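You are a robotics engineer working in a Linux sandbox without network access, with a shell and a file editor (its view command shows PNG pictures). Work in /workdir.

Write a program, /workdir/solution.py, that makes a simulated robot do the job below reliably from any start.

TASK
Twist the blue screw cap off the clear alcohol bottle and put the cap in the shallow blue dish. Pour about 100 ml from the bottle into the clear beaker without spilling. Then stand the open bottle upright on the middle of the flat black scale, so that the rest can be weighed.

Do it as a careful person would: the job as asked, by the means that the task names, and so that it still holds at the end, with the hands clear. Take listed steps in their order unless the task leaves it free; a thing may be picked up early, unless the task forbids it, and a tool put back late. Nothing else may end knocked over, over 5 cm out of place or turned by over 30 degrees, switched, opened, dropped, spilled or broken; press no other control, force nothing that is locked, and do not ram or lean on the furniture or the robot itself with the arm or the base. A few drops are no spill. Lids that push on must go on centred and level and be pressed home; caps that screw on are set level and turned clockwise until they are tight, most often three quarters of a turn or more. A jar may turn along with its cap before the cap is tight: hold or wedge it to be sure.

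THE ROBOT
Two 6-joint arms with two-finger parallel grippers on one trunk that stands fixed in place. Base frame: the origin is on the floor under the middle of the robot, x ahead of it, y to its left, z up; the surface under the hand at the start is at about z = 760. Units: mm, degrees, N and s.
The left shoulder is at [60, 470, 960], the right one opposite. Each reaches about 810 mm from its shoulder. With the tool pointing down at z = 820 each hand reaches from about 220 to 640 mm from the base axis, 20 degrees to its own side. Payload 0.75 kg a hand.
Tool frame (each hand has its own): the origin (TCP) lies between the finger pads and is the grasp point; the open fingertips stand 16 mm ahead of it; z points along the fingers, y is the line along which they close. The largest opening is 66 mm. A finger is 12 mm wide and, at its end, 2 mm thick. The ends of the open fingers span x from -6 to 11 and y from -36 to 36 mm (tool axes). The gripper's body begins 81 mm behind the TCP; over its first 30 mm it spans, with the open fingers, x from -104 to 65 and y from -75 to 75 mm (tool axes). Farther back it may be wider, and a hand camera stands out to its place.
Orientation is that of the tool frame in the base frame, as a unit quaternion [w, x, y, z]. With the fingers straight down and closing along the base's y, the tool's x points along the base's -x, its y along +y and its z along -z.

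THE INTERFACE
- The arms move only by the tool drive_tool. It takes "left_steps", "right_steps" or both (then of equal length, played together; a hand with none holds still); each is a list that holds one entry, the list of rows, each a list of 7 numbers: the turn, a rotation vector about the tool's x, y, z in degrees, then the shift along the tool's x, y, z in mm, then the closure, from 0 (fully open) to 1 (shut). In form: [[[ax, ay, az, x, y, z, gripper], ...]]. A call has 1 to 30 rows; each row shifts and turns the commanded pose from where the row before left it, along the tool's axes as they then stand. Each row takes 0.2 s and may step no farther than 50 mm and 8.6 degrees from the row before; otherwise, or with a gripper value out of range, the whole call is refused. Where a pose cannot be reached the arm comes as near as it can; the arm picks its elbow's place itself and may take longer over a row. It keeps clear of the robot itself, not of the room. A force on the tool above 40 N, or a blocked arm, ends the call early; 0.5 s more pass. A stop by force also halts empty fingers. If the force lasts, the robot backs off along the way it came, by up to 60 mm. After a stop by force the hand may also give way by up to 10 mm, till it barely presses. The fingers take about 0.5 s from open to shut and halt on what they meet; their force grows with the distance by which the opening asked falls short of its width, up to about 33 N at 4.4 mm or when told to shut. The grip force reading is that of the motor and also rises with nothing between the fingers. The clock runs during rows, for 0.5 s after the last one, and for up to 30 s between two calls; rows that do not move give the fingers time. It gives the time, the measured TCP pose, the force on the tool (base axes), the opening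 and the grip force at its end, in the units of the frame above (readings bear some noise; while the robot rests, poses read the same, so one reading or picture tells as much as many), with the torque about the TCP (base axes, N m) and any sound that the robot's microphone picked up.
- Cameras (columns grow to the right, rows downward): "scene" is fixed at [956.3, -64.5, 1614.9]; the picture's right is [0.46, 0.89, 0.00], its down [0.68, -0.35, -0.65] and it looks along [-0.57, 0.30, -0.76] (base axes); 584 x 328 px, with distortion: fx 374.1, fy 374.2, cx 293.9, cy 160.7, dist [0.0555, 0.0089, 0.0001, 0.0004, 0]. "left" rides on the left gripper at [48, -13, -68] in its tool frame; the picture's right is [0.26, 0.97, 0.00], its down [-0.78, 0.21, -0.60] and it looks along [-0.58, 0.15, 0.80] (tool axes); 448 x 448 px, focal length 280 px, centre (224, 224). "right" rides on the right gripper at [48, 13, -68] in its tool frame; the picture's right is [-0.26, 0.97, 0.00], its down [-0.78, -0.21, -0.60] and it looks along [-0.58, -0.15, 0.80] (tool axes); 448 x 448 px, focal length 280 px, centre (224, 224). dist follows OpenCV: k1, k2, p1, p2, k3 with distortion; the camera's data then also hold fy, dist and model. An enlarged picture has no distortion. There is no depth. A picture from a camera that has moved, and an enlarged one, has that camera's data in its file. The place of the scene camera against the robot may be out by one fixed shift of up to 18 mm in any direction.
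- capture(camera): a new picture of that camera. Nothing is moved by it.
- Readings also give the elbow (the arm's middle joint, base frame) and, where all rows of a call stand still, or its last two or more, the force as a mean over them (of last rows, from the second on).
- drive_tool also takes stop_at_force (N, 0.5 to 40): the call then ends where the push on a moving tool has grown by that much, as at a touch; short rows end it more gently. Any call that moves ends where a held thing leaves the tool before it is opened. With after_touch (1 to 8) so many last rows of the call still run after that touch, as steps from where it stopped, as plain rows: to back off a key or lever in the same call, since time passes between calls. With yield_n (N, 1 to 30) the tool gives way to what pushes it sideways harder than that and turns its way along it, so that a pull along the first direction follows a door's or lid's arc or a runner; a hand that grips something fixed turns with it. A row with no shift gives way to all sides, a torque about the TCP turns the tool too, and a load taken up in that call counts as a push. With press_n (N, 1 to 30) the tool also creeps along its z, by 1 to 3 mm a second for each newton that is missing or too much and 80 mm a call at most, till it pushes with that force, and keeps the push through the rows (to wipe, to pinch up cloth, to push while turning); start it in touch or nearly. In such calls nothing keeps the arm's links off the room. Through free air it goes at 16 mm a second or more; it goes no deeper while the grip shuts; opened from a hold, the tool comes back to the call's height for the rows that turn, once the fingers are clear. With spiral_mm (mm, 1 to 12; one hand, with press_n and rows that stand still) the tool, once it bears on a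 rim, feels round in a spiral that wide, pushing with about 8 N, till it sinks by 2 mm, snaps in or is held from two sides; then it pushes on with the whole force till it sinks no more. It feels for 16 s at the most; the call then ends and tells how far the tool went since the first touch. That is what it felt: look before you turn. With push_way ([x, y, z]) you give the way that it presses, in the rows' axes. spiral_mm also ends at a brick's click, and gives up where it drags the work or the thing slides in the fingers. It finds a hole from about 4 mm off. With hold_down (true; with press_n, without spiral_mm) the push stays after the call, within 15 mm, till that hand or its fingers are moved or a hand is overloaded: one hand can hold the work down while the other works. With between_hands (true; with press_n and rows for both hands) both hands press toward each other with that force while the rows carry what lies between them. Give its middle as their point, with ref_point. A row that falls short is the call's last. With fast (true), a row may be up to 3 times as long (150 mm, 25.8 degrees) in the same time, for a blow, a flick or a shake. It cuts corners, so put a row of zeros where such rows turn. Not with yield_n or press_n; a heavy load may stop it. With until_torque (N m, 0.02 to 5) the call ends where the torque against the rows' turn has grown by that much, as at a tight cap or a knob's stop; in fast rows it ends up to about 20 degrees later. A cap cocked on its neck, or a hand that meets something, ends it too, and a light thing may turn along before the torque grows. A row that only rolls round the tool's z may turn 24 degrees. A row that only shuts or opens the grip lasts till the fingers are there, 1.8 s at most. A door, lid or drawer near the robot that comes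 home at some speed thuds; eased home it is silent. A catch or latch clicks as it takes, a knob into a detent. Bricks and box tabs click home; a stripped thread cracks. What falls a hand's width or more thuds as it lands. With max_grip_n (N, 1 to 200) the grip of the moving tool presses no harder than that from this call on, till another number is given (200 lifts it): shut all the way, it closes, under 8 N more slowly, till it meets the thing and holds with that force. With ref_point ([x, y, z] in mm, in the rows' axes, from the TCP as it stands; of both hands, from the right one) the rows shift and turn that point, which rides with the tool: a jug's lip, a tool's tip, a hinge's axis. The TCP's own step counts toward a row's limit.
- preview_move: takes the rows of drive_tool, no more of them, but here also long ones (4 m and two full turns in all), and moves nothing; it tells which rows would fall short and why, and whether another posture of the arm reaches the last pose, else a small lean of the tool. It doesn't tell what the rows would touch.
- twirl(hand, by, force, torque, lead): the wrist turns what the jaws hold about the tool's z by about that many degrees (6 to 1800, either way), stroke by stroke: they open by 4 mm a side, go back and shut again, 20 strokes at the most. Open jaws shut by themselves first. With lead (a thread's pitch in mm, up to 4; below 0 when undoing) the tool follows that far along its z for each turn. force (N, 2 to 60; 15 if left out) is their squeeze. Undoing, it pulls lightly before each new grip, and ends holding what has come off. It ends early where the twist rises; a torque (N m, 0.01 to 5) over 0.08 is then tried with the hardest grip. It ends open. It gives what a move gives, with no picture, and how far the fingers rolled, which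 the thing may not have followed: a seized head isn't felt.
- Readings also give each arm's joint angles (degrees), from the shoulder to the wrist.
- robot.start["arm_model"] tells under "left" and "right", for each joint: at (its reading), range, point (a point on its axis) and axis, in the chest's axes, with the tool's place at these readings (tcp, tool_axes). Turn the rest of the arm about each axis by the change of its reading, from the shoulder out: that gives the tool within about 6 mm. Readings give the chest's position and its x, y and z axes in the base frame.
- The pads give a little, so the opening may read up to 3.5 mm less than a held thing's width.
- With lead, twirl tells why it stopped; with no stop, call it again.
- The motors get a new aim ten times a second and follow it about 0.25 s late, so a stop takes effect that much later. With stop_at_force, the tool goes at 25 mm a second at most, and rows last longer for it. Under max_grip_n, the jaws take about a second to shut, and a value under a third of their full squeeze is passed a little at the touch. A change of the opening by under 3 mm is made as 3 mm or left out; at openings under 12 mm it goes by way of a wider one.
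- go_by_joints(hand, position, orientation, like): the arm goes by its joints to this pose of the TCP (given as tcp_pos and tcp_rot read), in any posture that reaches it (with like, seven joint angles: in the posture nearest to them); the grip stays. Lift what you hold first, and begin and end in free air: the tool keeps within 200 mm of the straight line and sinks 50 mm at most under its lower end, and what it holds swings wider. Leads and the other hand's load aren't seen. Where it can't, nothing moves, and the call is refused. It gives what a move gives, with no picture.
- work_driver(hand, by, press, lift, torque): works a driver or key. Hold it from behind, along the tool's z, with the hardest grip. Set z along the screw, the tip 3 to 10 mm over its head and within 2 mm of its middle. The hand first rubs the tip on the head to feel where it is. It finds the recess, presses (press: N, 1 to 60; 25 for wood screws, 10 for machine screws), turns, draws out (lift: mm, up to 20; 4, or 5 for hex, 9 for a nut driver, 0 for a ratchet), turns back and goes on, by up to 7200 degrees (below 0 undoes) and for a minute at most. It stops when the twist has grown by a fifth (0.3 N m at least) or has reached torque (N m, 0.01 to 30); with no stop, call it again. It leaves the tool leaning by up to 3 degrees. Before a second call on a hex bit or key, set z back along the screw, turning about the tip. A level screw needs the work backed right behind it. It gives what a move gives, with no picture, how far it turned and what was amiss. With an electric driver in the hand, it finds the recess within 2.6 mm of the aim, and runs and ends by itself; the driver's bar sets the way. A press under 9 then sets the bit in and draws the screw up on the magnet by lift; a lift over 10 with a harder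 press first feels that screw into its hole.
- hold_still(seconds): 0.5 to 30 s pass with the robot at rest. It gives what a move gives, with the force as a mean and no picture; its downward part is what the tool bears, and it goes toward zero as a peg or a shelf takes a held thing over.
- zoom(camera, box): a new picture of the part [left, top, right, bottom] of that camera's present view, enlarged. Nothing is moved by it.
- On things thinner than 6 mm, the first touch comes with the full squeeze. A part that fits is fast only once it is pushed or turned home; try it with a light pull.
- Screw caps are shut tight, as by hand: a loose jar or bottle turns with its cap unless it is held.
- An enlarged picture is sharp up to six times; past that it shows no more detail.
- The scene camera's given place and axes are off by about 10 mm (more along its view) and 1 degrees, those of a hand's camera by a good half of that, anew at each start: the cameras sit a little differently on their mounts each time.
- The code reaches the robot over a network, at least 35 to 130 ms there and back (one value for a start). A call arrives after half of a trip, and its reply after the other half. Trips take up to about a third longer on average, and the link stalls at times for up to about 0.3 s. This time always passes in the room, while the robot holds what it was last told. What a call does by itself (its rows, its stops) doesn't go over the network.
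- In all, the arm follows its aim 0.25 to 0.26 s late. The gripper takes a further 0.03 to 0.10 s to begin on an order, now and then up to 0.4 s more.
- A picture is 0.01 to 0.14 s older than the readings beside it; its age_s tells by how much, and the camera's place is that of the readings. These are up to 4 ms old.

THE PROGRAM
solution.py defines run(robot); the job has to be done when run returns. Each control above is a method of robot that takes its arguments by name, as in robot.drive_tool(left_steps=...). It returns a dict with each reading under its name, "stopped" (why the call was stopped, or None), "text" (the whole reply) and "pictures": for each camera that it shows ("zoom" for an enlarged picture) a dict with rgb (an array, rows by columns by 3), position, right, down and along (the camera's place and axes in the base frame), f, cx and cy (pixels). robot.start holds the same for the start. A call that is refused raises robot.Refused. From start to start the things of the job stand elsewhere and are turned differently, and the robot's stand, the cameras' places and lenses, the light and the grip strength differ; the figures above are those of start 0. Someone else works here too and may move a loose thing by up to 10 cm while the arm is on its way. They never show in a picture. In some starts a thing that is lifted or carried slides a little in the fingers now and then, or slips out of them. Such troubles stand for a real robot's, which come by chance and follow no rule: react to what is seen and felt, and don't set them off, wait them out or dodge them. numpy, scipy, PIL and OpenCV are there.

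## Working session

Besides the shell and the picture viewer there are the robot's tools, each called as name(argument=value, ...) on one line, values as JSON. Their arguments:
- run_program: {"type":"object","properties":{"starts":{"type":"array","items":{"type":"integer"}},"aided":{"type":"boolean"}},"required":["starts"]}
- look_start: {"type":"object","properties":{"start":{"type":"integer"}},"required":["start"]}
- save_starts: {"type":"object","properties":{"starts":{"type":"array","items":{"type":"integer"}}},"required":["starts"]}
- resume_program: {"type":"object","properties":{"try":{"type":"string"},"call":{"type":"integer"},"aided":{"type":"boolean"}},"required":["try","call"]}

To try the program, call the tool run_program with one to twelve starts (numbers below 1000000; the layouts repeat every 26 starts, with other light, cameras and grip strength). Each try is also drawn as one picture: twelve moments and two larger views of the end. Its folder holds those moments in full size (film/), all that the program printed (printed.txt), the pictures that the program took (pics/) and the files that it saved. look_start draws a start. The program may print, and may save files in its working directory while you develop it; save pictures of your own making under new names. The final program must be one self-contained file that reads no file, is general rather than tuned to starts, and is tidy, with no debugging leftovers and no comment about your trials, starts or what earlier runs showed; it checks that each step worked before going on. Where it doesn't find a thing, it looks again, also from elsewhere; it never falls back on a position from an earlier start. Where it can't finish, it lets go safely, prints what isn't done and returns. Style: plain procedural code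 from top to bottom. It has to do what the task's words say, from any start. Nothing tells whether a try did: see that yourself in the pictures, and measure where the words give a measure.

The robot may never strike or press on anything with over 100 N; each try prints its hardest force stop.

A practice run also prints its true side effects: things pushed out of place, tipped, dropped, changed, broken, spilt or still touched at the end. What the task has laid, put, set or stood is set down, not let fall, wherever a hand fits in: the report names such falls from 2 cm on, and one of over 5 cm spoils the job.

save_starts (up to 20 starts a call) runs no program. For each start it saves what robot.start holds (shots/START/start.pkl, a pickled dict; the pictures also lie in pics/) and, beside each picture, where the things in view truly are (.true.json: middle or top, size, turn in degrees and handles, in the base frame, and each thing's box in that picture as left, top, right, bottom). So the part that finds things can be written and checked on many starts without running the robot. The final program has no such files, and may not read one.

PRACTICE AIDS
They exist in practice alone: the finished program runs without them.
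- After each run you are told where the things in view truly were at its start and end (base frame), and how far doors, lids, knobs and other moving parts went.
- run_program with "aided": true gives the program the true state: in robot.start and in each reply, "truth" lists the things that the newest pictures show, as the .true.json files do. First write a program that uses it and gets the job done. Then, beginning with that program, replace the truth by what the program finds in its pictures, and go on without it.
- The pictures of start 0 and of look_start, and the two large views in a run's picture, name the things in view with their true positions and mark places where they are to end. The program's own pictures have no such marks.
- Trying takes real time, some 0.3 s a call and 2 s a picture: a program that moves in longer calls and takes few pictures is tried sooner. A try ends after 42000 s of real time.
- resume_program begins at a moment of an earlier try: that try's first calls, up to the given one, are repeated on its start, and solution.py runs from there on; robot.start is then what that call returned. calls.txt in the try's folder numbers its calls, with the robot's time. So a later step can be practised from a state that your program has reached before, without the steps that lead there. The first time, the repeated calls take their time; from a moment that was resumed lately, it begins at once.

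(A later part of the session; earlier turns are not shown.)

View /tmp/m.png

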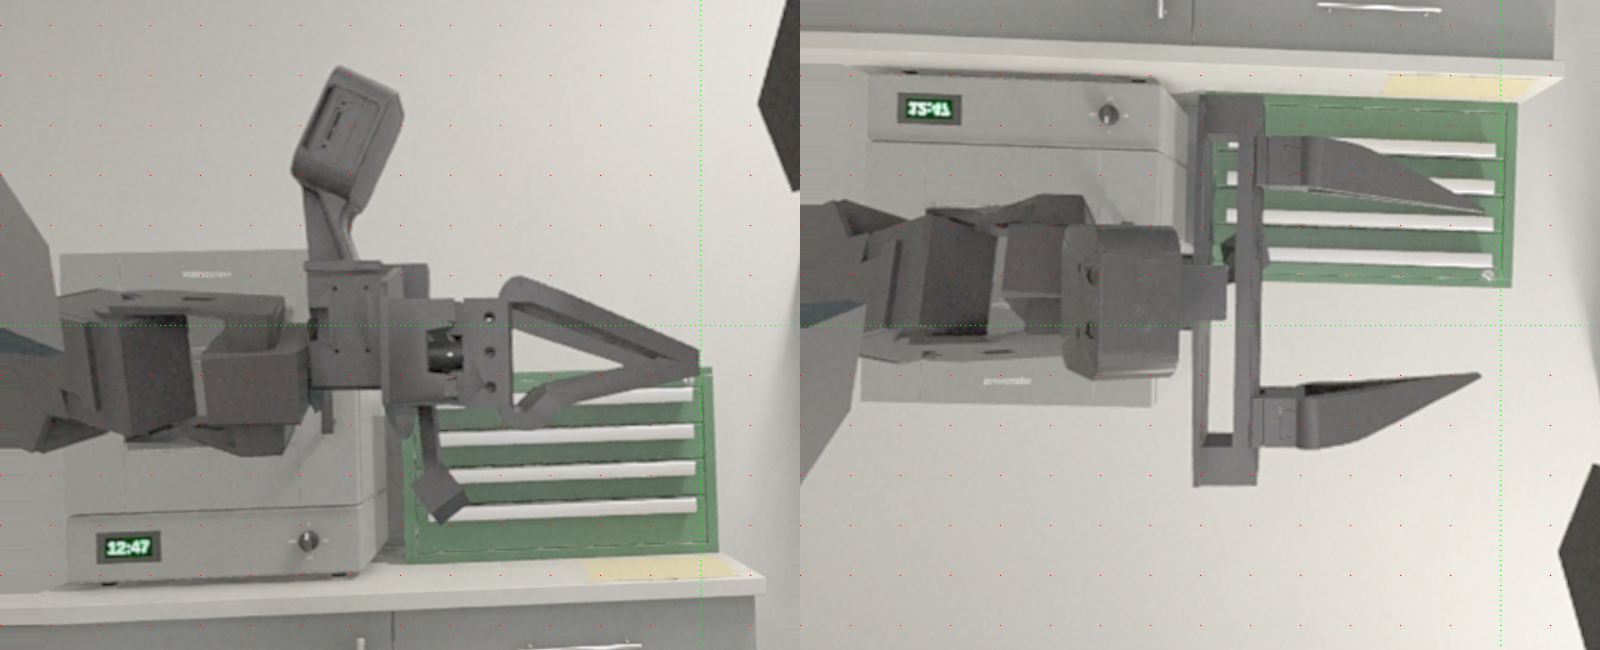

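```bash
cd /workdir; ls; ls src dev runs; cat src/a_head.py; cat src/c_vision.py
```

```text
dev
lay.py
lay2.py
mk.sh
mont.py
pics
runs
shots
solution.py
src
start0
dev:
act.py
all.py
e1.py
e10.py
e11.py
e2.py
e3.py
e4.py
e5.py
e6.py
e7.py
e8.py
e9.py
kin.py
mot.py
off.py
vis.py
vis0.py

runs:
003_start9
004_start2
004_start5
005_start21
006_start10
007_start10
008_start10
009_start10
010_start10
011_start11
012_start11
013_start10
014_start10
015_start10
016_start10
017_start10
018_start10
019_start52
019_start54
019_start56
019_start58
019_start60
019_start64
019_start65
019_start66
019_start69
019_start71
019_start72
019_start75
020_start64

src:
a_head.py
c_vision.py
"""Uncap the alcohol bottle, put the cap in the dish, pour 100 ml into the beaker, stand the bottle on the scale.

The right hand holds the bottle throughout; the left hand turns the cap and then serves as the eye.
An arm's readings are off by centimetres, so every approach is steered by what a hand camera sees.
Units are mm and degrees. A "pose" is a pair of a position and a rotation matrix.
"""
import cv2
import numpy as np
from scipy.optimize import least_squares
from scipy.spatial.transform import Rotation

UP = np.array([0.0, 0.0, 1.0])
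LEVEL = np.eye(3)
TABLE = 760.0

# The robot
SHOULDER = {"left": np.array([60.0, 470.0, 960.0]), "right": np.array([60.0, -470.0, 960.0])}
MIRROR = {"left": -1, "right": 1}
UPPER_ARM, ELBOW_OFFSET, FOREARM, HAND = 300.0, 59.5, 300.0, 199.7
JOINT_RANGE = np.array([[-175, -104, -99, 2, -175, -105, -175], [175, 70, 99, 178, 175, 126, 175]], float)
OPENING = 66.0

# The things; heights are from each thing's foot
BODY_R, LABEL_LOW, BAND_LOW, BAND_HIGH = 34.0, 39.1, 99.7, 115.0
RING_R, RING_H, MOUTH_R, MOUTH_H = 16.7, 170.9, 14.0, 188.0
CAP_R, CAP_LOW, CAP_TOP = 16.8, 175.0, 191.0
DISH_R, DISH_H, DISH_FLOOR = 61.0, 24.0, 4.0
BEAKER_R, BEAKER_H, RIM_R, SPOUT = 34.6, 94.0, 34.2, 3.8
SCALE_LONG, SCALE_WIDE, SCALE_H, SCALE_FOOT, PAN_SHIFT = 220.0, 170.0, 18.0, 4.0, 18.0


class Trouble(Exception):
    """A step did not work."""


# ---------------------------------------------------------------- geometry

def unit(v):
    return np.asarray(v, float) / max(np.linalg.norm(v), 1e-9)


def turn(vector):
    return Rotation.from_rotvec(np.asarray(vector, float), degrees=True).as_matrix()


def turn_of(rot):
    return Rotation.from_matrix(rot).as_rotvec(degrees=True)


def heading(azimuth):
    return turn(UP * azimuth)[:, 0]


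def azimuth_of(v):
    return np.degrees(np.arctan2(v[1], v[0]))


def gap(a, b):
    """Distance along the table."""
    return np.linalg.norm((np.asarray(a) - b)[:2])


def swing(a, b):
    """The shortest rotation that takes the direction a to b."""
    axis = np.cross(a, b)
    return turn(unit(axis) * np.degrees(np.arctan2(np.linalg.norm(axis), a @ b)))


def pointing(azimuth, pitch):
    """A tool that points `pitch` below level, with level jaws and its camera underneath."""
    return turn(UP * azimuth) @ turn([0, 90 + pitch, 0])


# ---------------------------------------------------------------- finding outlines in pictures

def project(pic, points):
    d = np.asarray(points, float) - pic["position"]
    depth = np.maximum(d @ pic["along"], 1.0)
    return np.stack([pic["f"] * (d @ pic["right"]) / depth + pic["cx"] - 0.5,
                     pic["f"] * (d @ pic["down"]) / depth + pic["cy"] - 0.5], -1)


def sample(image, pixels):
    flat = np.asarray(pixels, np.float32).reshape(-1, pixels.shape[-2], 2)
    values = cv2.remap(image, flat, None, cv2.INTER_LINEAR, borderMode=cv2.BORDER_REPLICATE)
    return values.reshape(pixels.shape[:-1] + image.shape[2:])


def in_view(pic, pixels):
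    """Which pixels are inside the picture and not behind the hand's own fingers."""
    return sample(pic["free"], pixels) > 0.9


def camera_mount(hand):
    """The pose of a hand camera in its tool's frame."""
    side = MIRROR[hand]
    along = unit([-0.5769, -0.1531 * side, 0.8024])
    down = unit(np.cross(along, [-0.256 * side, 0.9667, 0]))
    return np.array([47.5, 12.6 * side, -68.1]), np.column_stack([np.cross(down, along), down, along])


def finger_corners(side, width):
    """Along the outer and the inner edge of a finger, from its root to its tip and back."""
    corners = np.array([[10.22, 12.71, -10], [4.9, 1.93, 16], [-4.9, 0, 16], [-17.94, 3.54, -20]])
    return (corners + [0, width / 2, 0]) * [1, side, 1]


def prepare(pic, hand=None, width=OPENING, mount_error=np.zeros(3)):
    """Add colour channels, the tool's pose and the part of the view that the fingers leave free."""
    pic = dict(pic, **{k: np.asarray(pic[k], float) for k in ("position", "right", "down", "along")})
    red, green, blue = cv2.split(cv2.GaussianBlur(pic["rgb"].astype(np.float32), (0, 0), 0.8))
    grey = (red + green + blue) / 3
    closed = cv2.morphologyEx(grey, cv2.MORPH_CLOSE, cv2.getStructuringElement(cv2.MORPH_ELLIPSE, (9, 9)))
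    pic.update(grey=grey, blue=blue - green, pale=blue, tint=np.abs(green - red),
               line=100 * (closed - grey) / (closed + 20), free=np.zeros_like(grey))
    pic["free"][2:-2, 2:-2] = 1
    if hand:
        offset, axes = camera_mount(hand)
        rot = Rotation.from_matrix(np.column_stack([pic["right"], pic["down"], pic["along"]]) @ axes.T).as_matrix()
        pic["tool"] = (pic["position"] - rot @ offset, rot)
        pic["position"] = pic["position"] + rot @ mount_error
        for side in (-1, 1) if width else ():
            a, b, c, d = finger_corners(side, width)
            shape = np.array([b + 2.2 * (a - b), b, c, c + 2.5 * (d - c), a + [-25, 40 * side, -60]])
            hull = cv2.convexHull(project(pic, shape @ rot.T + pic["tool"][0]).astype(np.int32))
            cv2.fillConvexPoly(pic["free"], hull, 0)
            cv2.polylines(pic["free"], [hull], True, 0, int(pic["f"] / 35))
    return pic


# An outline is a list of strokes (points, tangents, normals, channel) in a thing's own frame, as seen
# from `eye`. The channel grows along the normal; "~grey" may go either way, "line" is a thin dark line.

def arc(eye, radius, height, part, brighter, channel, count=24):
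    facing = np.arctan2(eye[1], eye[0])
    half = np.arccos(min(radius / max(gap(eye, 0), 1e-6), 1))
    first, last = {"front": (-0.88 * half, 0.88 * half), "back": (half + 0.1, 2 * np.pi - half - 0.1),
                   "all": (0, 2 * np.pi * (1 - 1 / count))}[part]
    angle = facing + np.linspace(first, last, count)
    out = np.stack([np.cos(angle), np.sin(angle), 0 * angle], 1)
    normal = {"in": -out, "up": 0 * out + UP, "down": 0 * out - UP}[brighter]
    return [(radius * out + height * UP, np.cross(UP, out), normal, channel)] if last - first > 0.5 else []


def segment(a, b, normal, channel, count):
    a, b = np.asarray(a, float), np.asarray(b, float)
    return [(np.linspace(a, b, count), np.tile(unit(b - a), (count, 1)), np.tile(normal, (count, 1)), channel)]


def flanks(eye, radius, low, high, channel, count):
    strokes = []
    for side in (-1, 1) if gap(eye, 0) > 1.05 * radius else ():
        out = heading(azimuth_of(eye) + side * np.degrees(np.arccos(radius / gap(eye, 0))))
        strokes += segment(radius * out + low * UP, radius * out + high * UP, -out, channel, count)
    return strokes


def finger_outline(eye):
    strokes = []
    for side in (-1, 1):
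        a, b, c, d = finger_corners(side, OPENING)
        for p, q, normal, count in ((b, a, [1, 0.3 * side, 0.3], 20), (b - [0, 1.88 * side, 0], c, [0, -side, 0.3], 8),
                                    (c, d, [0, -side, 0], 20)):
            strokes += segment(p + 0.12 * (q - p), p + 0.88 * (q - p), normal, "grey", count)
    return strokes


def cap_outline(eye):
    top, ring = ("back", "front") if eye[2] > CAP_TOP else ("front", "back")
    return (flanks(eye, CAP_R, CAP_LOW + 2, CAP_TOP - 2, "blue", 8) + arc(eye, RING_R, RING_H, ring, "in", "blue")
            + arc(eye, CAP_R - 0.35, CAP_TOP, top, "in" if top == "back" else "down", "blue", 30))


def label_outline(eye):
    return (arc(eye, BODY_R, BAND_HIGH, "front", "down", "blue") + arc(eye, BODY_R, BAND_LOW, "front", "up", "blue")
            + flanks(eye, BODY_R, BAND_LOW + 2, BAND_HIGH - 2, "blue", 6)
            + arc(eye, BODY_R, LABEL_LOW, "front", "up", "grey", 12)
            + flanks(eye, BODY_R, LABEL_LOW + 4, BAND_LOW - 4, "~grey", 8))


def bottle_outline(eye):
    return cap_outline(eye) + label_outline(eye)


def dish_outline(eye):
    return arc(eye, DISH_R, DISH_H, "all", "in", "pale", 72)


def rim_outline(eye):
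    angle = np.linspace(-np.pi, np.pi, 72, endpoint=False)
    out = np.stack([np.cos(angle), np.sin(angle), 0 * angle], 1)
    points = out * (RIM_R + SPOUT * np.maximum(1 - np.abs(angle) / 0.42, 0))[:, None] + BEAKER_H * UP
    return [(points, np.roll(points, -1, 0) - np.roll(points, 1, 0), out, "line")]


def scale_outline(eye):
    strokes = []
    for out, half, across in ((LEVEL[0], SCALE_LONG / 2, SCALE_WIDE / 2), (LEVEL[1], SCALE_WIDE / 2, SCALE_LONG / 2)):
        for side in (out, -out):
            middle = half * side + UP * (SCALE_FOOT if eye @ side > half else SCALE_H - 1)
            way = np.cross(UP, side) * (across - 16)
            strokes += segment(middle - way, middle + way, side, "tint", 24)
    return strokes


def strokes_in_picture(pic, outline, pos, rot):
    """The outline's points, their pixels, the normals in the picture and each point's channel."""
    strokes = outline(rot.T @ (pic["position"] - pos))
    points, tangents, normals = (np.vstack([s[i] for s in strokes]) for i in range(3))
    pixels, ahead, aside = (project(pic, p @ rot.T + pos) for p in (points, points + tangents, points + normals))
    across = (ahead - pixels)[:, ::-1] * [-1, 1]
    across /= np.linalg.norm(across, axis=1, keepdims=True) + 1e-9
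    across *= np.where((across * (aside - pixels)).sum(1) < 0, -1, 1)[:, None]
    return points, pixels, across, np.concatenate([[s[3]] * len(s[0]) for s in strokes])


def nearest_edges(pic, channel, pixels, across, span):
    """How far along each normal the clearest edge within `span` lies, and how strong it is."""
    steps = np.arange(-span, span + 0.01, 0.5)
    at = pixels[:, None] + steps[:, None] * across[:, None]
    image, half = pic[channel.strip("~")], 0.5 * across[:, None]
    strength = sample(image, at) / 3 if channel == "line" else sample(image, at + half) - sample(image, at - half)
    strength = np.abs(strength) if channel[0] == "~" else strength
    peak = np.clip(np.argmax(strength * (1 - 0.4 * (steps / span) ** 2), 1), 1, len(steps) - 2)
    a, b, c = (strength[np.arange(len(peak)), peak + i] for i in (-1, 0, 1))
    return steps[peak] + 0.5 * np.clip((a - c) / (2 * np.minimum(a - 2 * b + c, -1e-6)), -1, 1), b


def fit(pic, outline, pos, rot, span=8.0, lean=4.0):
    """Move and lean the outline onto the picture's edges; "match" is the share of its seen points that lie on one."""
    pivot = np.vstack([s[0] for s in outline(rot.T @ (pic["position"] - pos))]).mean(0)

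    def placed(x):
        leaned = rot @ turn(x[3:])
        return pos + rot @ pivot + x[:3] - leaned @ pivot, leaned

    x = np.zeros(6)
    for reach in (span, 0.6 * span, max(0.35 * span, 3), 2):
        points, pixels, across, channels = strokes_in_picture(pic, outline, *placed(x))
        shift, strength = np.zeros((2, len(points)))
        for channel in set(channels):
            some = channels == channel
            shift[some], strength[some] = nearest_edges(pic, channel, pixels[some], across[some], reach)
        seen = in_view(pic, pixels)
        found = seen & (strength > 2)
        edges = pixels + shift[:, None] * across

        def misfit(x):
            p, r = placed(x)
            return np.r_[((project(pic, points @ r.T + p) - edges) * across).sum(1)[found],
                         x[:3] / 200, x[3:5] / lean, x[5] / 30]

        solved = least_squares(misfit, x, loss="cauchy", f_scale=max(reach / 5, 0.5))
        x = solved.x
    hits = np.abs(solved.fun[:-6]) < 1.0
    return {"pos": placed(x)[0], "rot": placed(x)[1], "match": hits.sum() / max(seen.sum(), 0.6 * len(seen))}


def edge_map(pic, channel, blur):
    """Gradients of a channel, softly cut off so that faint and strong edges count nearly alike."""
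    image = cv2.GaussianBlur(pic[channel.strip("~")], (0, 0), blur)
    if channel == "line":
        peak = image - cv2.GaussianBlur(image, (0, 0), 3 * blur)
        return peak / np.hypot(peak, 3) * pic["free"]
    slope = np.dstack([cv2.Sobel(image, cv2.CV_32F, 1, 0), cv2.Sobel(image, cv2.CV_32F, 0, 1)]) * blur / 8
    return slope / np.sqrt((slope ** 2).sum(2, keepdims=True) + 2.0 ** 2) * pic["free"][..., None]


def locate(pic, outline, pos, rot=LEVEL, wide=30.0, deep=30.0, lean=4.0, yaws=(0,), keep=4):
    """Search a thing within `wide` across and `deep` along the line of sight, and fit it."""
    middle = np.vstack([s[0] for s in outline(rot.T @ (pic["position"] - pos))]).mean(0)
    sight = pos + rot @ middle - pic["position"]
    pixel = np.linalg.norm(sight) / pic["f"]
    step = max(2.5 * pixel, wide / 28)
    side = np.arange(-wide, wide + step / 2, step)
    shifts = np.stack(np.meshgrid(side, side, np.linspace(-deep, deep, 5)), -1).reshape(-1, 3)
    shifts = shifts @ swing(UP, unit(sight)).T
    maps, scores = {}, np.zeros((len(yaws), len(shifts)))
    for score, yaw in zip(scores, yaws):
        turned = rot @ turn(UP * yaw)
        points, _, across, channels = strokes_in_picture(pic, outline, pos, turned)
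        for channel in set(channels):
            some = np.flatnonzero(channels == channel)[::2]
            if channel not in maps:
                maps[channel] = edge_map(pic, channel, 0.6 * step / pixel)
            value = sample(maps[channel], project(pic, points[some] @ turned.T + pos + shifts[:, None]))
            value = value if channel == "line" else (value * across[some]).sum(2)
            score += (np.abs(value) - 0.3 if channel[0] == "~" else value).sum(1)
    fits = []
    for _ in range(keep):
        i, j = np.unravel_index(np.argmax(scores), scores.shape)
        fits.append(fit(pic, outline, pos + shifts[j], rot @ turn(UP * yaws[i]), 3.5 * step / pixel, lean))
        scores[:, np.linalg.norm(shifts - shifts[j], axis=1) < 4 * step] = -np.inf
    return max(fits, key=lambda f: f["match"])
```

```bash
cd /workdir; cat dev/kin.py dev/mot.py dev/act.py dev/off.py; cat mk.sh; cat lay2.py
```

```text
import numpy as np, cv2, pickle
from scipy.spatial.transform import Rotation as Rot
np.set_printoptions(precision=1, suppress=True, linewidth=170)
def unit(v):
    v=np.asarray(v,float); return v/np.linalg.norm(v)
def rotv(v): return Rot.from_rotvec(np.asarray(v,float),degrees=True).as_matrix()
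def logr(R): return Rot.from_matrix(R).as_rotvec(degrees=True)
def q2m(q): return Rot.from_quat([q[1],q[2],q[3],q[0]]).as_matrix()
def m2q(R):
    x,y,z,w=Rot.from_matrix(R).as_quat(); return [float(w),float(x),float(y),float(z)]
def toolR(az,pitch,roll=0):
    "pitch below horizontal; roll 0: tool x points down"
    a,p=np.radians([az,pitch])
    z=np.array([np.cos(a)*np.cos(p),np.sin(a)*np.cos(p),-np.sin(p)])
    y=np.array([-np.sin(a),np.cos(a),0])
    return np.column_stack([np.cross(y,z),y,z])@rotv([0,0,roll])
def fk(model,q,chest=np.array([0,0,960.])):
    R=np.eye(3);t=np.zeros(3);pts=[]
    for i in range(7):
        p=np.array(model['point'][i]);pts.append(R@p+t+chest)
        ax=np.array(model['axis'][i])
        if not ax.any(): continue
        Ri=rotv(unit(ax)*(q[i]-model['at'][i]))
        t=R@(p-Ri@p)+t;R=R@Ri
    return R@np.array(model['tcp'])+t+chest,R@np.array(model['tool_axes']).T,pts
def pose(r,h): return np.array(r[h+'_tcp_pos'],float),q2m(r[h+'_tcp_rot'])
SH={'left':np.array([60.,470,960]),'right':np.array([60.,-470,960])}
LIM=np.array([[-175,175],[-104,70],[0,0],[2,178],[-175,175],[-105,126],[-175,175]],float)
def ik(h,p,R,flip=False):
    "returns joints (flip: wrist pitch negative) and the wrist's distance"
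    w=np.asarray(p,float)-199.7*R[:,2]-SH[h]
    q1=np.arctan2(w[1],w[0]); rr=np.hypot(w[0],w[1]); d=np.linalg.norm(w)
    a=np.hypot(59.5,300); off=np.arctan2(59.5,300)
    c=np.clip((d*d-a*a-300**2)/(2*a*300),-1,1); e=np.arccos(c)
    up=np.arctan2(rr,w[2])-np.arctan2(300*np.sin(e),a+300*np.cos(e))
    q2=up-off; q3=e+off
    M=(rotv([0,0,np.degrees(q1)])@rotv([0,np.degrees(q2+q3),0])).T@R
    s=-1 if flip else 1
    q5=s*np.arccos(np.clip(M[2,2],-1,1)); q4=np.arctan2(s*M[1,2],s*M[0,2]); q6=np.arctan2(s*M[2,1],-s*M[2,0])
    m=-1 if h=='left' else 1
    return np.degrees([m*q1,q2,0,q3,m*q4,q5,m*q6]),d
def fk0(h,q):
    m=-1 if h=='left' else 1
    A=rotv([0,0,m*q[0]]); B=A@rotv([0,q[1],0]); C=B@rotv([0,q[3],0])
    R=C@rotv([0,0,m*q[4]])@rotv([0,q[5],0])@rotv([0,0,m*q[6]])
    return SH[h]+B@[59.5,0,300]+C@[0,0,300]+199.7*R[:,2],R
def margin(h,p,R,flip):
    q,d=ik(h,p,R,flip)
    m=np.minimum(q-LIM[:,0],LIM[:,1]-q); m[2]=99
    return min(m.min(),(605-d)/2)
class S: pass
def init(robot):
    S.robot=robot; S.r=robot.start
    S.cmd={h:pose(robot.start,h) for h in ('left','right')}
    S.grip={'left':0.0,'right':0.0}
def rows_to(h,p,R,g,step=30,turn=6,n=None):
    p0,R0=S.cmd[h]
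    w=logr(R0.T@R)
    n=n or max(1,int(np.ceil(max(np.linalg.norm(p-p0)/step,np.linalg.norm(w)/turn))))
    rows=[]
    for i in range(n):
        Ri=R0@rotv(w*i/n)
        rows.append([*map(float,w/n),*map(float,Ri.T@(p-p0)/n),float(g)])
    return rows
def show(h,tag=''):
    r=S.r;p,R=pose(r,h)
    print(f"{tag:10s} t={r['time']} {h[0]} p={p} dp={p-S.cmd[h][0]} dw={logr(R@S.cmd[h][1].T)} F={np.array(r[h+'_force'])} T={r[h+'_torque']} w={r[h+'_gripper_width']} gf={r[h+'_finger_force']} q={r[h+'_joint angles']} {r['stopped'] or ''}")
def move(h,p=None,R=None,g=None,step=30,turn=6,tag='',n=None,**kw):
    p=S.cmd[h][0] if p is None else np.array(p,float); R=S.cmd[h][1] if R is None else R
    if g is not None: S.grip[h]=g
    rows=rows_to(h,p,R,S.grip[h],step,turn,n)
    for i in range(0,len(rows),30):
        S.r=S.robot.drive_tool(**{h+'_steps':[rows[i:i+30]]},**kw)
        if S.r['stopped']: break
    S.cmd[h]=(p,R)
    show(h,tag)
    extra=[l for l in S.r['text'].split('\n') if not l.startswith(('left_','right_','time','chest')) and 'joints allow' not in l]
    if extra: print('   ',extra)
    if S.r['stopped'] or any('short' in l for l in extra): S.cmd[h]=pose(S.r,h)
    return S.r
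def truth(name,r=None):
    for t in (r or S.r).get('truth',[]):
        if t['name']==name: return t
def zoom_at(c,hh,cam='scene'):
    p=S.robot.start['pictures']['scene'] if cam=='scene' else S.robot.capture(camera=cam)['pictures'][cam]
    H,W=p['rgb'].shape[:2]
    c=np.array(c)-p['position']
    z=c@p['along']; u=p['f']*(c@p['right'])/z+p['cx']; v=p['f']*(c@p['down'])/z+p['cy']
    h=p['f']*hh/z
    return S.robot.zoom(camera=cam,box=[int(max(0,u-h)),int(max(0,v-h)),int(min(W,u+h)),int(min(H,v+h))])
def jump(h,p,R,flip=False,tag='jump'):
    q,d=ik(h,p,R,flip)
    S.r=S.robot.go_by_joints(hand=h,position=[float(x) for x in p],orientation=m2q(R),like=[float(x) for x in q])
    S.cmd[h]=(np.array(p,float),R); show(h,tag); 
    extra=[l for l in S.r['text'].split('\n') if not l.startswith(('left_','right_','time','chest'))]
    if extra: print('   ',extra)
    return S.r
def settle(h,p,n=3,tol=1.0,tag='settle'):
    for i in range(n):
        e=np.array(p)-pose(S.r,h)[0]
        if np.linalg.norm(e)<tol: break
        move(h,S.cmd[h][0]+e,tag=tag)
def rel(h,d,w=(0,0,0),**kw):
    p,R=S.cmd[h]; return move(h,p+R@np.array(d,float),R@rotv(w),**kw)
def relb(h,d,w=(0,0,0),**kw):
    p,R=S.cmd[h]; return move(h,p+np.array(d,float),rotv(w)@R,**kw)
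def tb(cam='scene'):
    r=S.robot.capture(camera=cam)
    print('   ',[(n,t['centre'],t['yaw'],t['tilt']) for n in ('alcohol bottle','lid') for t in [truth(n,r)] if t])
    return r
EDGE0=np.array([[0.2,2.2,0,0.75,0.3,0.7,0.3],[-0.2,0.0,0,-0.1,-0.3,-0.15,-0.3]])
def qnow(h): return np.array(S.r[h+'_joint angles'],float)
def go(h,path,g=None,step=15,turn=4,learn=True,tag='go',**kw):
    "path: list of (p,R) read poses to pass; dead band compensated"
    if not hasattr(S,'edge'): S.edge={k:EDGE0.copy() for k in SH}
    if g is not None: S.grip[h]=g
    p0,R0=pose(S.r,h); q=qnow(h); flip=q[5]<0
    qs=[]
    for p,R in path:
        w=logr(R0.T@R); n=max(1,int(np.ceil(max(np.linalg.norm(p-p0)/step,np.linalg.norm(w)/turn))))
        for i in range(1,n+1): qs.append(ik(h,p0+(p-p0)*i/n,R0@rotv(w*i/n),flip)[0])
        p0,R0=p,R
    qc=ik(h,*S.cmd[h],flip)[0]; held=ik(h,*pose(S.r,h),flip)[0]; way=np.zeros(7); rows=[]; E=S.edge[h]
    for qd in qs:
        d=qd-held; mv=np.abs(d)>0.08
        way[mv]=np.sign(d[mv]); held[mv]=qd[mv]
        qc=np.where(mv,qd-np.where(way>0,E[1],E[0]),qc)
        P,RR=fk0(h,qc); rows+=rows_to(h,P,RR,S.grip[h],45,8); S.cmd[h]=(P,RR)
    for i in range(0,len(rows),30):
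        S.r=S.robot.drive_tool(**{h+'_steps':[rows[i:i+30]]},**kw)
        if S.r['stopped']: break
    err=ik(h,*pose(S.r,h),flip)[0]-qc
    if learn and not S.r['stopped']:
        E[1][way>0]=err[way>0]; E[0][way<0]=err[way<0]
    p,R=pose(S.r,h); r=S.r
    print(f"{tag:8s} t={r['time']} {h[0]} p={p} miss={p-p0} {logr(R@R0.T)} F={np.array(r[h+'_force'])} w={r[h+'_gripper_width']} q={qnow(h)[[0,1,3,4,5,6]].round().astype(int)} {r['stopped'] or ''}")
    extra=[l for l in S.r['text'].split('\n') if not l.startswith(('left_','right_','time','chest')) and 'joints allow' not in l]
    if extra: print('   ',extra)
    if S.r['stopped'] or any('short' in l for l in extra): S.cmd[h]=pose(S.r,h)
    return np.linalg.norm(p-p0),np.linalg.norm(logr(R@R0.T))
def reach(h,p,R,tol=1.5,tries=3,**kw):
    for i in range(tries):
        d,a=go(h,[(np.array(p,float),R)],**kw)
        if S.r['stopped'] or (d<tol and a<1.0): break
OFF={'left':np.zeros(3),'right':np.zeros(3)}
CNT=[0]
def save(pic,f,tag):
    CNT[0]+=1; cv2.imwrite(f'fit_{CNT[0]:02d}_{tag}.png',draw(pic,f)[:,:,::-1])
def snap(h):
    r=S.robot.capture(camera=h); pic=r['pictures'][h]; S.truth=r.get('truth')
    p,R=tool_of(pic,h); pic['position']=pic['position']+R@OFF[h]; pic['tool']=(p,R); return pic
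def calibrate(h):
    OFF[h]=np.zeros(3); pic=snap(h); p,R=pic['tool']
    f=locate(pic,finger_outline,p,R,15,8,0.01,0.0); OFF[h]=-R.T@(f['pos']-p)
    print('calib',h,OFF[h],f['share']); save(pic,f,'fing')
def see(h,outline,pos,rot,tag,**kw):
    pic=snap(h); f=locate(pic,outline,pos,rot,**kw); p,R=pic['tool']; save(pic,f,tag)
    print(f"  see {tag} share={f['share']:.2f}/{f['seen']:.2f} pos={f['pos']} axis={f['rot'][:2,2]*57.3} top in tool={R.T@(f['pos']+191*f['rot'][:,2]-p)}")
    return f
def tilt_to(a,b):
    w=np.cross(a,b); return rotv(np.degrees(np.arcsin(min(np.linalg.norm(w),1)))*w/max(np.linalg.norm(w),1e-9))
def tru(tag=''):
    r=S.robot.capture(camera='scene') if not S.r.get('truth') else S.r
    print('   truth',tag,[(n,t['centre'],t['yaw'],t['tilt']) for n in ('alcohol bottle','lid') for t in [truth(n,r)] if t])
def grip_body(b,hg=108,deep=10,pitch=4):
    h='right'; az=np.degrees(np.arctan2(b[1]+470,b[0]-60)); R0=toolR(az,pitch); fw=toolR(az,0)[:,2]
    jump(h,b-fw*110+UP*240,R0,True)
    calibrate(h)
    reach(h,b-fw*110+UP*150,R0,tries=1)
    f=see(h,bottle_outline,b,np.eye(3),'b1')
    R=tilt_to(UP,f['rot'][:,2])@R0
    reach(h,f['pos']+f['rot'][:,2]*160-fw*65,R,tries=2)
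    f=see(h,bottle_outline,f['pos'],f['rot'],'b2',wide=15,deep=10)
    up=f['rot'][:,2]; R=tilt_to(UP,up)@R0; fw=tilt_to(UP,up)@fw
    reach(h,f['pos']+up*162+fw*deep,R,tries=2)
    f=see(h,cap_outline,f['pos'],f['rot'],'b3',wide=12,deep=8,tilt=0.05,height=180)
    reach(h,f['pos']+up*145+fw*deep,R,tries=3,tol=1)
    f=see(h,cap_outline,f['pos'],f['rot'],'b4',wide=8,deep=6,tilt=0.05,height=180)
    reach(h,f['pos']+up*hg+fw*deep,R,tries=2,step=6); tru()
    f=see(h,bottle_outline,f['pos'],f['rot'],'b5',wide=6,deep=4,tilt=1)
    move(h,g=1,n=1,tag='shut'); tru()
    return f
def roll(h,deg,g,lead=0,**kw):
    n=int(np.ceil(abs(deg)/(20 if lead==0 else 8)))
    S.r=S.robot.drive_tool(**{h+'_steps':[[[0,0,deg/n,0,0,lead*deg/n/360,g]]*n]},**kw)
    p,R=S.cmd[h]; S.cmd[h]=(p+R[:,2]*lead*deg/360,R@rotv([0,0,deg])); S.grip[h]=g
def aim_R(h,cam,target):
    "tool pose whose camera is at cam and looks at target, upright picture"
    s=1 if h=='right' else -1
    al=unit([-0.5769,-s*0.1531,0.8024]); ri=unit([-s*0.256,0.9667,0]); ri=unit(ri-al*(ri@al))
    a=unit(np.array(target,float)-cam); r=-unit(np.cross(a,UP))
    R=np.column_stack([r,np.cross(a,r),a])@np.array([ri,np.cross(al,ri),al])
    return np.array(cam,float)-R@[47.5,s*12.6,-68.1],R
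import sys,glob,json,os,time; sys.path.insert(0,'/workdir')
import numpy as np,cv2
np.set_printoptions(precision=1,suppress=True,linewidth=170)
from lay2 import L
exec(''.join(open(f).read() for f in sorted(glob.glob('/workdir/src/*.py'))))
def load(f):
    d=json.load(open(f[:-4]+'.json')); d['rgb']=cv2.imread(f)[:,:,::-1].copy(); return d
def true(start):
    th=L[start%26]; g=lambda *ns:[np.array([*th[n].get('centre',th[n].get('top'))[:2],760.]) for n in ns if n in th][0]
    return dict(bottle=g('alcohol bottle','lid'),byaw=th['lab beaker']['yaw']+180,beaker=g('lab beaker')+2*heading(th['lab beaker']['yaw']),dish=g('spare blue dish','spare dish'),scale=g('bench scale pan')-[18,0,0])
def overlay(pic,items,S=1,mask=True):
    im=pic['rgb'].copy()
    if mask: im[pic['free']<0.5]=im[pic['free']<0.5]//2+np.array([40,0,40],np.uint8)
    im=cv2.resize(im,None,fx=S,fy=S,interpolation=cv2.INTER_CUBIC)
    for o,f in items:
        for u,v in strokes_in_picture(pic,o,f['pos'],f['rot'])[1]: cv2.circle(im,(int((u+.5)*S),int((v+.5)*S)),0 if S<1.5 else 1,(0,255,0) if f['match']>.6 else (255,0,0),-1)
    return im
def sheet(ims,cols,out='/tmp/m.png',scale=1):
    H=max(i.shape[0] for i in ims);W=max(i.shape[1] for i in ims)
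    ims=[cv2.copyMakeBorder(i,0,H-i.shape[0],0,W-i.shape[1],0) for i in ims]
    ims=ims+[ims[0]*0]*(-len(ims)%cols)
    m=np.vstack([np.hstack(ims[i:i+cols]) for i in range(0,len(ims),cols)])
    cv2.imwrite(out,cv2.resize(m,None,fx=scale,fy=scale,interpolation=cv2.INTER_AREA)[:,:,::-1])
def label(im,t): cv2.putText(im,t,(4,16),0,0.5,(255,255,0),1); return im
cat dev/kin.py dev/mot.py dev/vis.py dev/act.py "$@" > solution.py
import json,numpy as np
L={}
for i in range(40):
    for c in ['scene','right','left']:
        for t in json.load(open(f'shots/{i}/pics/000_{c}.true.json'))['things']:
            L.setdefault(i%26,{}).setdefault(t['name'],t)
if __name__=='__main__':
  for i in range(26):
    th=L[i]
    def f(*ns):
        for n in ns:
            t=th.get(n)
            if t: return np.array(t.get('centre',t.get('top'))[:2]).astype(int)
        return np.array([0,0])
    b,k,d,p=f('alcohol bottle','lid'),f('lab beaker'),f('spare blue dish','spare dish'),f('bench scale pan')
    D=lambda a,s:int(np.hypot(a[0]-60,a[1]-s))
    print(i,'bot',b,'L',D(b,470),'R',D(b,-470),'beak',k,'R',D(k,-470),'dish',d,'L',D(d,470),'R',D(d,-470),'pan',p,'R',D(p,-470),'L',D(p,470),'tester',f('tester hood'),'cnt',f('count button'))
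```

```bash
cd /workdir; python3 lay2.py; cat dev/e11.py; cat dev/e10.py; ls runs/019_start52 runs/019_start52/pics runs/020_start64
```

```text
0 bot [525 174] L 551 R 794 beak [ 549 -118] R 602 dish [569  20] L 679 R 706 pan [392 -70] R 519 L 633 tester [536 340] cnt [253 148]
1 bot [362 189] L 412 R 724 beak [ 533 -118] R 589 dish [553  20] L 667 R 695 pan [376 -70] R 509 L 625 tester [536 340] cnt [253 148]
2 bot [530 127] L 581 R 759 beak [ 551 -168] R 576 dish [571 -30] L 714 R 674 pan [ 394 -120] R 483 L 677 tester [536 290] cnt [253  98]
3 bot [476  35] L 601 R 654 beak [ 586 -167] R 607 dish [611 -30] L 744 R 705 pan [ 434 -120] R 512 L 698 tester [586 290] cnt [303  98]
4 bot [392 100] L 497 R 659 beak [574 -58] R 658 dish [583  93] L 644 R 768 pan [370 -70] R 506 L 622 tester [586 340] cnt [303 148]
5 bot [475 120] L 542 R 721 beak [584 -68] R 660 dish [604  70] L 675 R 766 pan [427 -20] R 580 L 612 tester [586 390] cnt [303 198]
6 bot [474 195] L 497 R 783 beak [555 -84] R 627 dish [561  55] L 650 R 725 pan [360 -20] R 540 L 574 tester [586 390] cnt [303 198]
7 bot [409 237] L 419 R 788 beak [585 -68] R 661 dish [605  70] L 676 R 767 pan [428 -20] R 581 L 612 tester [586 390] cnt [303 198]
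8 bot [509 212] L 517 R 816 beak [599 -18] R 703 dish [619 120] L 659 R 812 pan [442  30] R 629 L 582 tester [536 440] cnt [253 248]
9 bot [535 191] L 550 R 813 beak [ 584 -118] R 631 dish [604  20] L 706 R 732 pan [427 -70] R 542 L 652 tester [536 340] cnt [253 148]
10 bot [348 111] L 460 R 648 beak [ 531 -111] R 592 dish [553  20] L 667 R 695 pan [376 -70] R 509 L 625 tester [536 340] cnt [253 148]
11 bot [355 129] L 450 R 667 beak [ 571 -118] R 620 dish [591  20] L 696 R 722 pan [414 -70] R 534 L 645 tester [536 340] cnt [253 148]
12 bot [405  62] L 534 R 634 beak [ 576 -218] R 574 dish [596 -80] L 767 R 662 pan [ 419 -170] R 467 L 733 tester [536 240] cnt [253  48]
13 bot [493  85] L 579 R 703 beak [ 581 -183] R 594 dish [561 -49] L 721 R 654 pan [ 353 -120] R 456 L 658 tester [586 290] cnt [303  98]
14 bot [322 240] L 348 R 756 beak [527 -71] R 614 dish [520 103] L 588 R 734 pan [343  13] R 559 L 537 tester [536 390] cnt [253 198]
15 bot [318 120] L 434 R 643 beak [ 532 -132] R 580 dish [543  20] L 660 R 688 pan [366 -70] R 503 L 620 tester [536 340] cnt [253 148]
16 bot [352 199] L 398 R 729 beak [ 552 -118] R 604 dish [572  20] L 681 R 708 pan [395 -70] R 521 L 635 tester [536 340] cnt [253 148]
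17 bot [335 106] L 456 R 638 beak [ 529 -118] R 586 dish [514 113] L 577 R 738 pan [372 -70] R 507 L 623 tester [536 340] cnt [253 148]
18 bot [366 131] L 456 R 674 beak [568 -54] R 656 dish [575  88] L 641 R 759 pan [363 -20] R 542 L 576 tester [586 390] cnt [303 198]
19 bot [402  31] L 556 R 606 beak [ 596 -218] R 592 dish [616 -80] L 782 R 679 pan [ 439 -170] R 483 L 743 tester [536 240] cnt [253  48]
20 bot [332  96] L 462 R 627 beak [512 -98] R 585 dish [522  48] L 625 R 694 pan [310 -70] R 471 L 595 tester [0 0] cnt [253 148]
21 bot [387 130] L 471 R 683 beak [538 -68] R 624 dish [558  70] L 638 R 734 pan [381 -20] R 552 L 585 tester [536 390] cnt [253 198]
22 bot [386 121] L 477 R 674 beak [ 548 -118] R 601 dish [568  20] L 678 R 705 pan [391 -70] R 519 L 633 tester [536 340] cnt [253 148]
23 bot [403 154] L 466 R 712 beak [ 504 -140] R 553 dish [535  70] L 620 R 719 pan [319 -70] R 476 L 598 tester [536 340] cnt [253 148]
24 bot [379 171] L 437 R 715 beak [ 548 -128] R 595 dish [564  49] L 656 R 723 pan [362 -70] R 501 L 618 tester [586 340] cnt [303 148]
25 bot [371 143] L 451 R 687 beak [581 -68] R 658 dish [601  70] L 672 R 764 pan [424 -20] R 578 L 610 tester [536 390] cnt [253 198]
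import io,contextlib
def run(robot):
  with contextlib.redirect_stdout(io.StringIO()):
    init(robot); D={}
    jump('left',[480,300,1200],toolR(-20,20))
    P,R=aim_R('right',np.array([420,-120,1180.]),np.array([380,330,1330.])); jump('right',P,R)
    for roll_ in (0,90):
        jump('left',[480,300,1200],toolR(0,0,roll_))
        r=robot.capture(camera='right'); D[roll_]=(r['pictures']['right'],pose(S.r,'left'))
        u,v=project(r['pictures']['right'],np.array([370,300,1200.])); D[roll_]=(robot.zoom(camera='right',box=[int(u-110),max(0,int(v-110)),int(u+110),max(0,int(v-110))+220])['pictures']['zoom'],pose(S.r,'left'))
    pickle.dump(D,open('data.pkl','wb'))
import io,contextlib
def run(robot):
  with contextlib.redirect_stdout(io.StringIO()):
    init(robot); T={}; D={}; rng=np.random.default_rng(int(robot.start['left_tcp_pos'][0]*10))
    def note(r):
        for t in r.get('truth',[]): T[t['name']]=t
    def shot(tag,h='left',box=None):
        r=robot.capture(camera=h) if box is None else robot.zoom(camera=h,box=box); note(r)
        D[tag]=r['pictures'][h if box is None else 'zoom']; return D[tag]
    def zm(tag,pic,c,hh):
        u,v=project(pic,c); k=pic['f']*hh/np.linalg.norm(c-pic['position']); u=np.clip(u,k,448-k); v=np.clip(v,k,448-k)
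        shot(tag,box=[int(u-k),int(v-k),int(u+k),int(v+k)])
    def at(n): return np.array([*T[n].get('centre',T[n].get('top'))[:2],760.])
    note(robot.start)
    jump('right',[300,-330,1150],toolR(20,25)); shot('calR','right')
    jump('left',[400,400,1200],toolR(-5,25)); shot('calL')
    jump('left',[480,130,1160],toolR(-40,45,-165)); p=shot('A'); zm('Az',p,np.array([550,-100,830.]),170)
    jump('left',[300,230,1130],toolR(-45,100)); p=shot('B'); zm('Bz',p,np.array([550,-100,830.]),190)
    k=at('lab beaker')+[*rng.normal(0,8,2),0]; s=at('bench scale pan')
    for az in (110,116,122,128):
        c=k+rotv([0,0,az])@[235+(az-110)*2.5,0,195]; P,R=aim_R('left',c,k+UP*105)
        if margin('left',P,R,False)>5: break
    b=at('alcohol bottle')
    up=max(0,1000-P[2]) if np.linalg.norm((b-P)[:2])<190 else 0
    jump('left',P+UP*130,R); p=shot('Wh'); zm('Whz',p,k+UP*50,100)
    if not up:
        move('left',P,R); p=shot('W'); zm('Wz',p,k+UP*70,100); move('left',P+UP*150,R)
    P,R=aim_R('left',s+[-20,230,330],s+[0,-30,70]); jump('left',P,R); shot('P')
    pickle.dump((T,D),open('data.pkl','wb'))
runs/019_start52:
calls.txt
data.pkl
film
film.png
pics
printed.txt
solution.py

runs/019_start52/pics:
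000_left.json
000_left.png
000_right.json
000_right.png
000_scene.json
000_scene.png
002_right.json
002_right.png
004_left.json
004_left.png
007_left.json
007_left.png
008_zoom.json
008_zoom.png
010_left.json
010_left.png
011_zoom.json
011_zoom.png
013_left.json
013_left.png
014_zoom.json
014_zoom.png
017_left.json
017_left.png

runs/020_start64:
calls.txt
data.pkl
film
film.png
pics
printed.txt
solution.py
```

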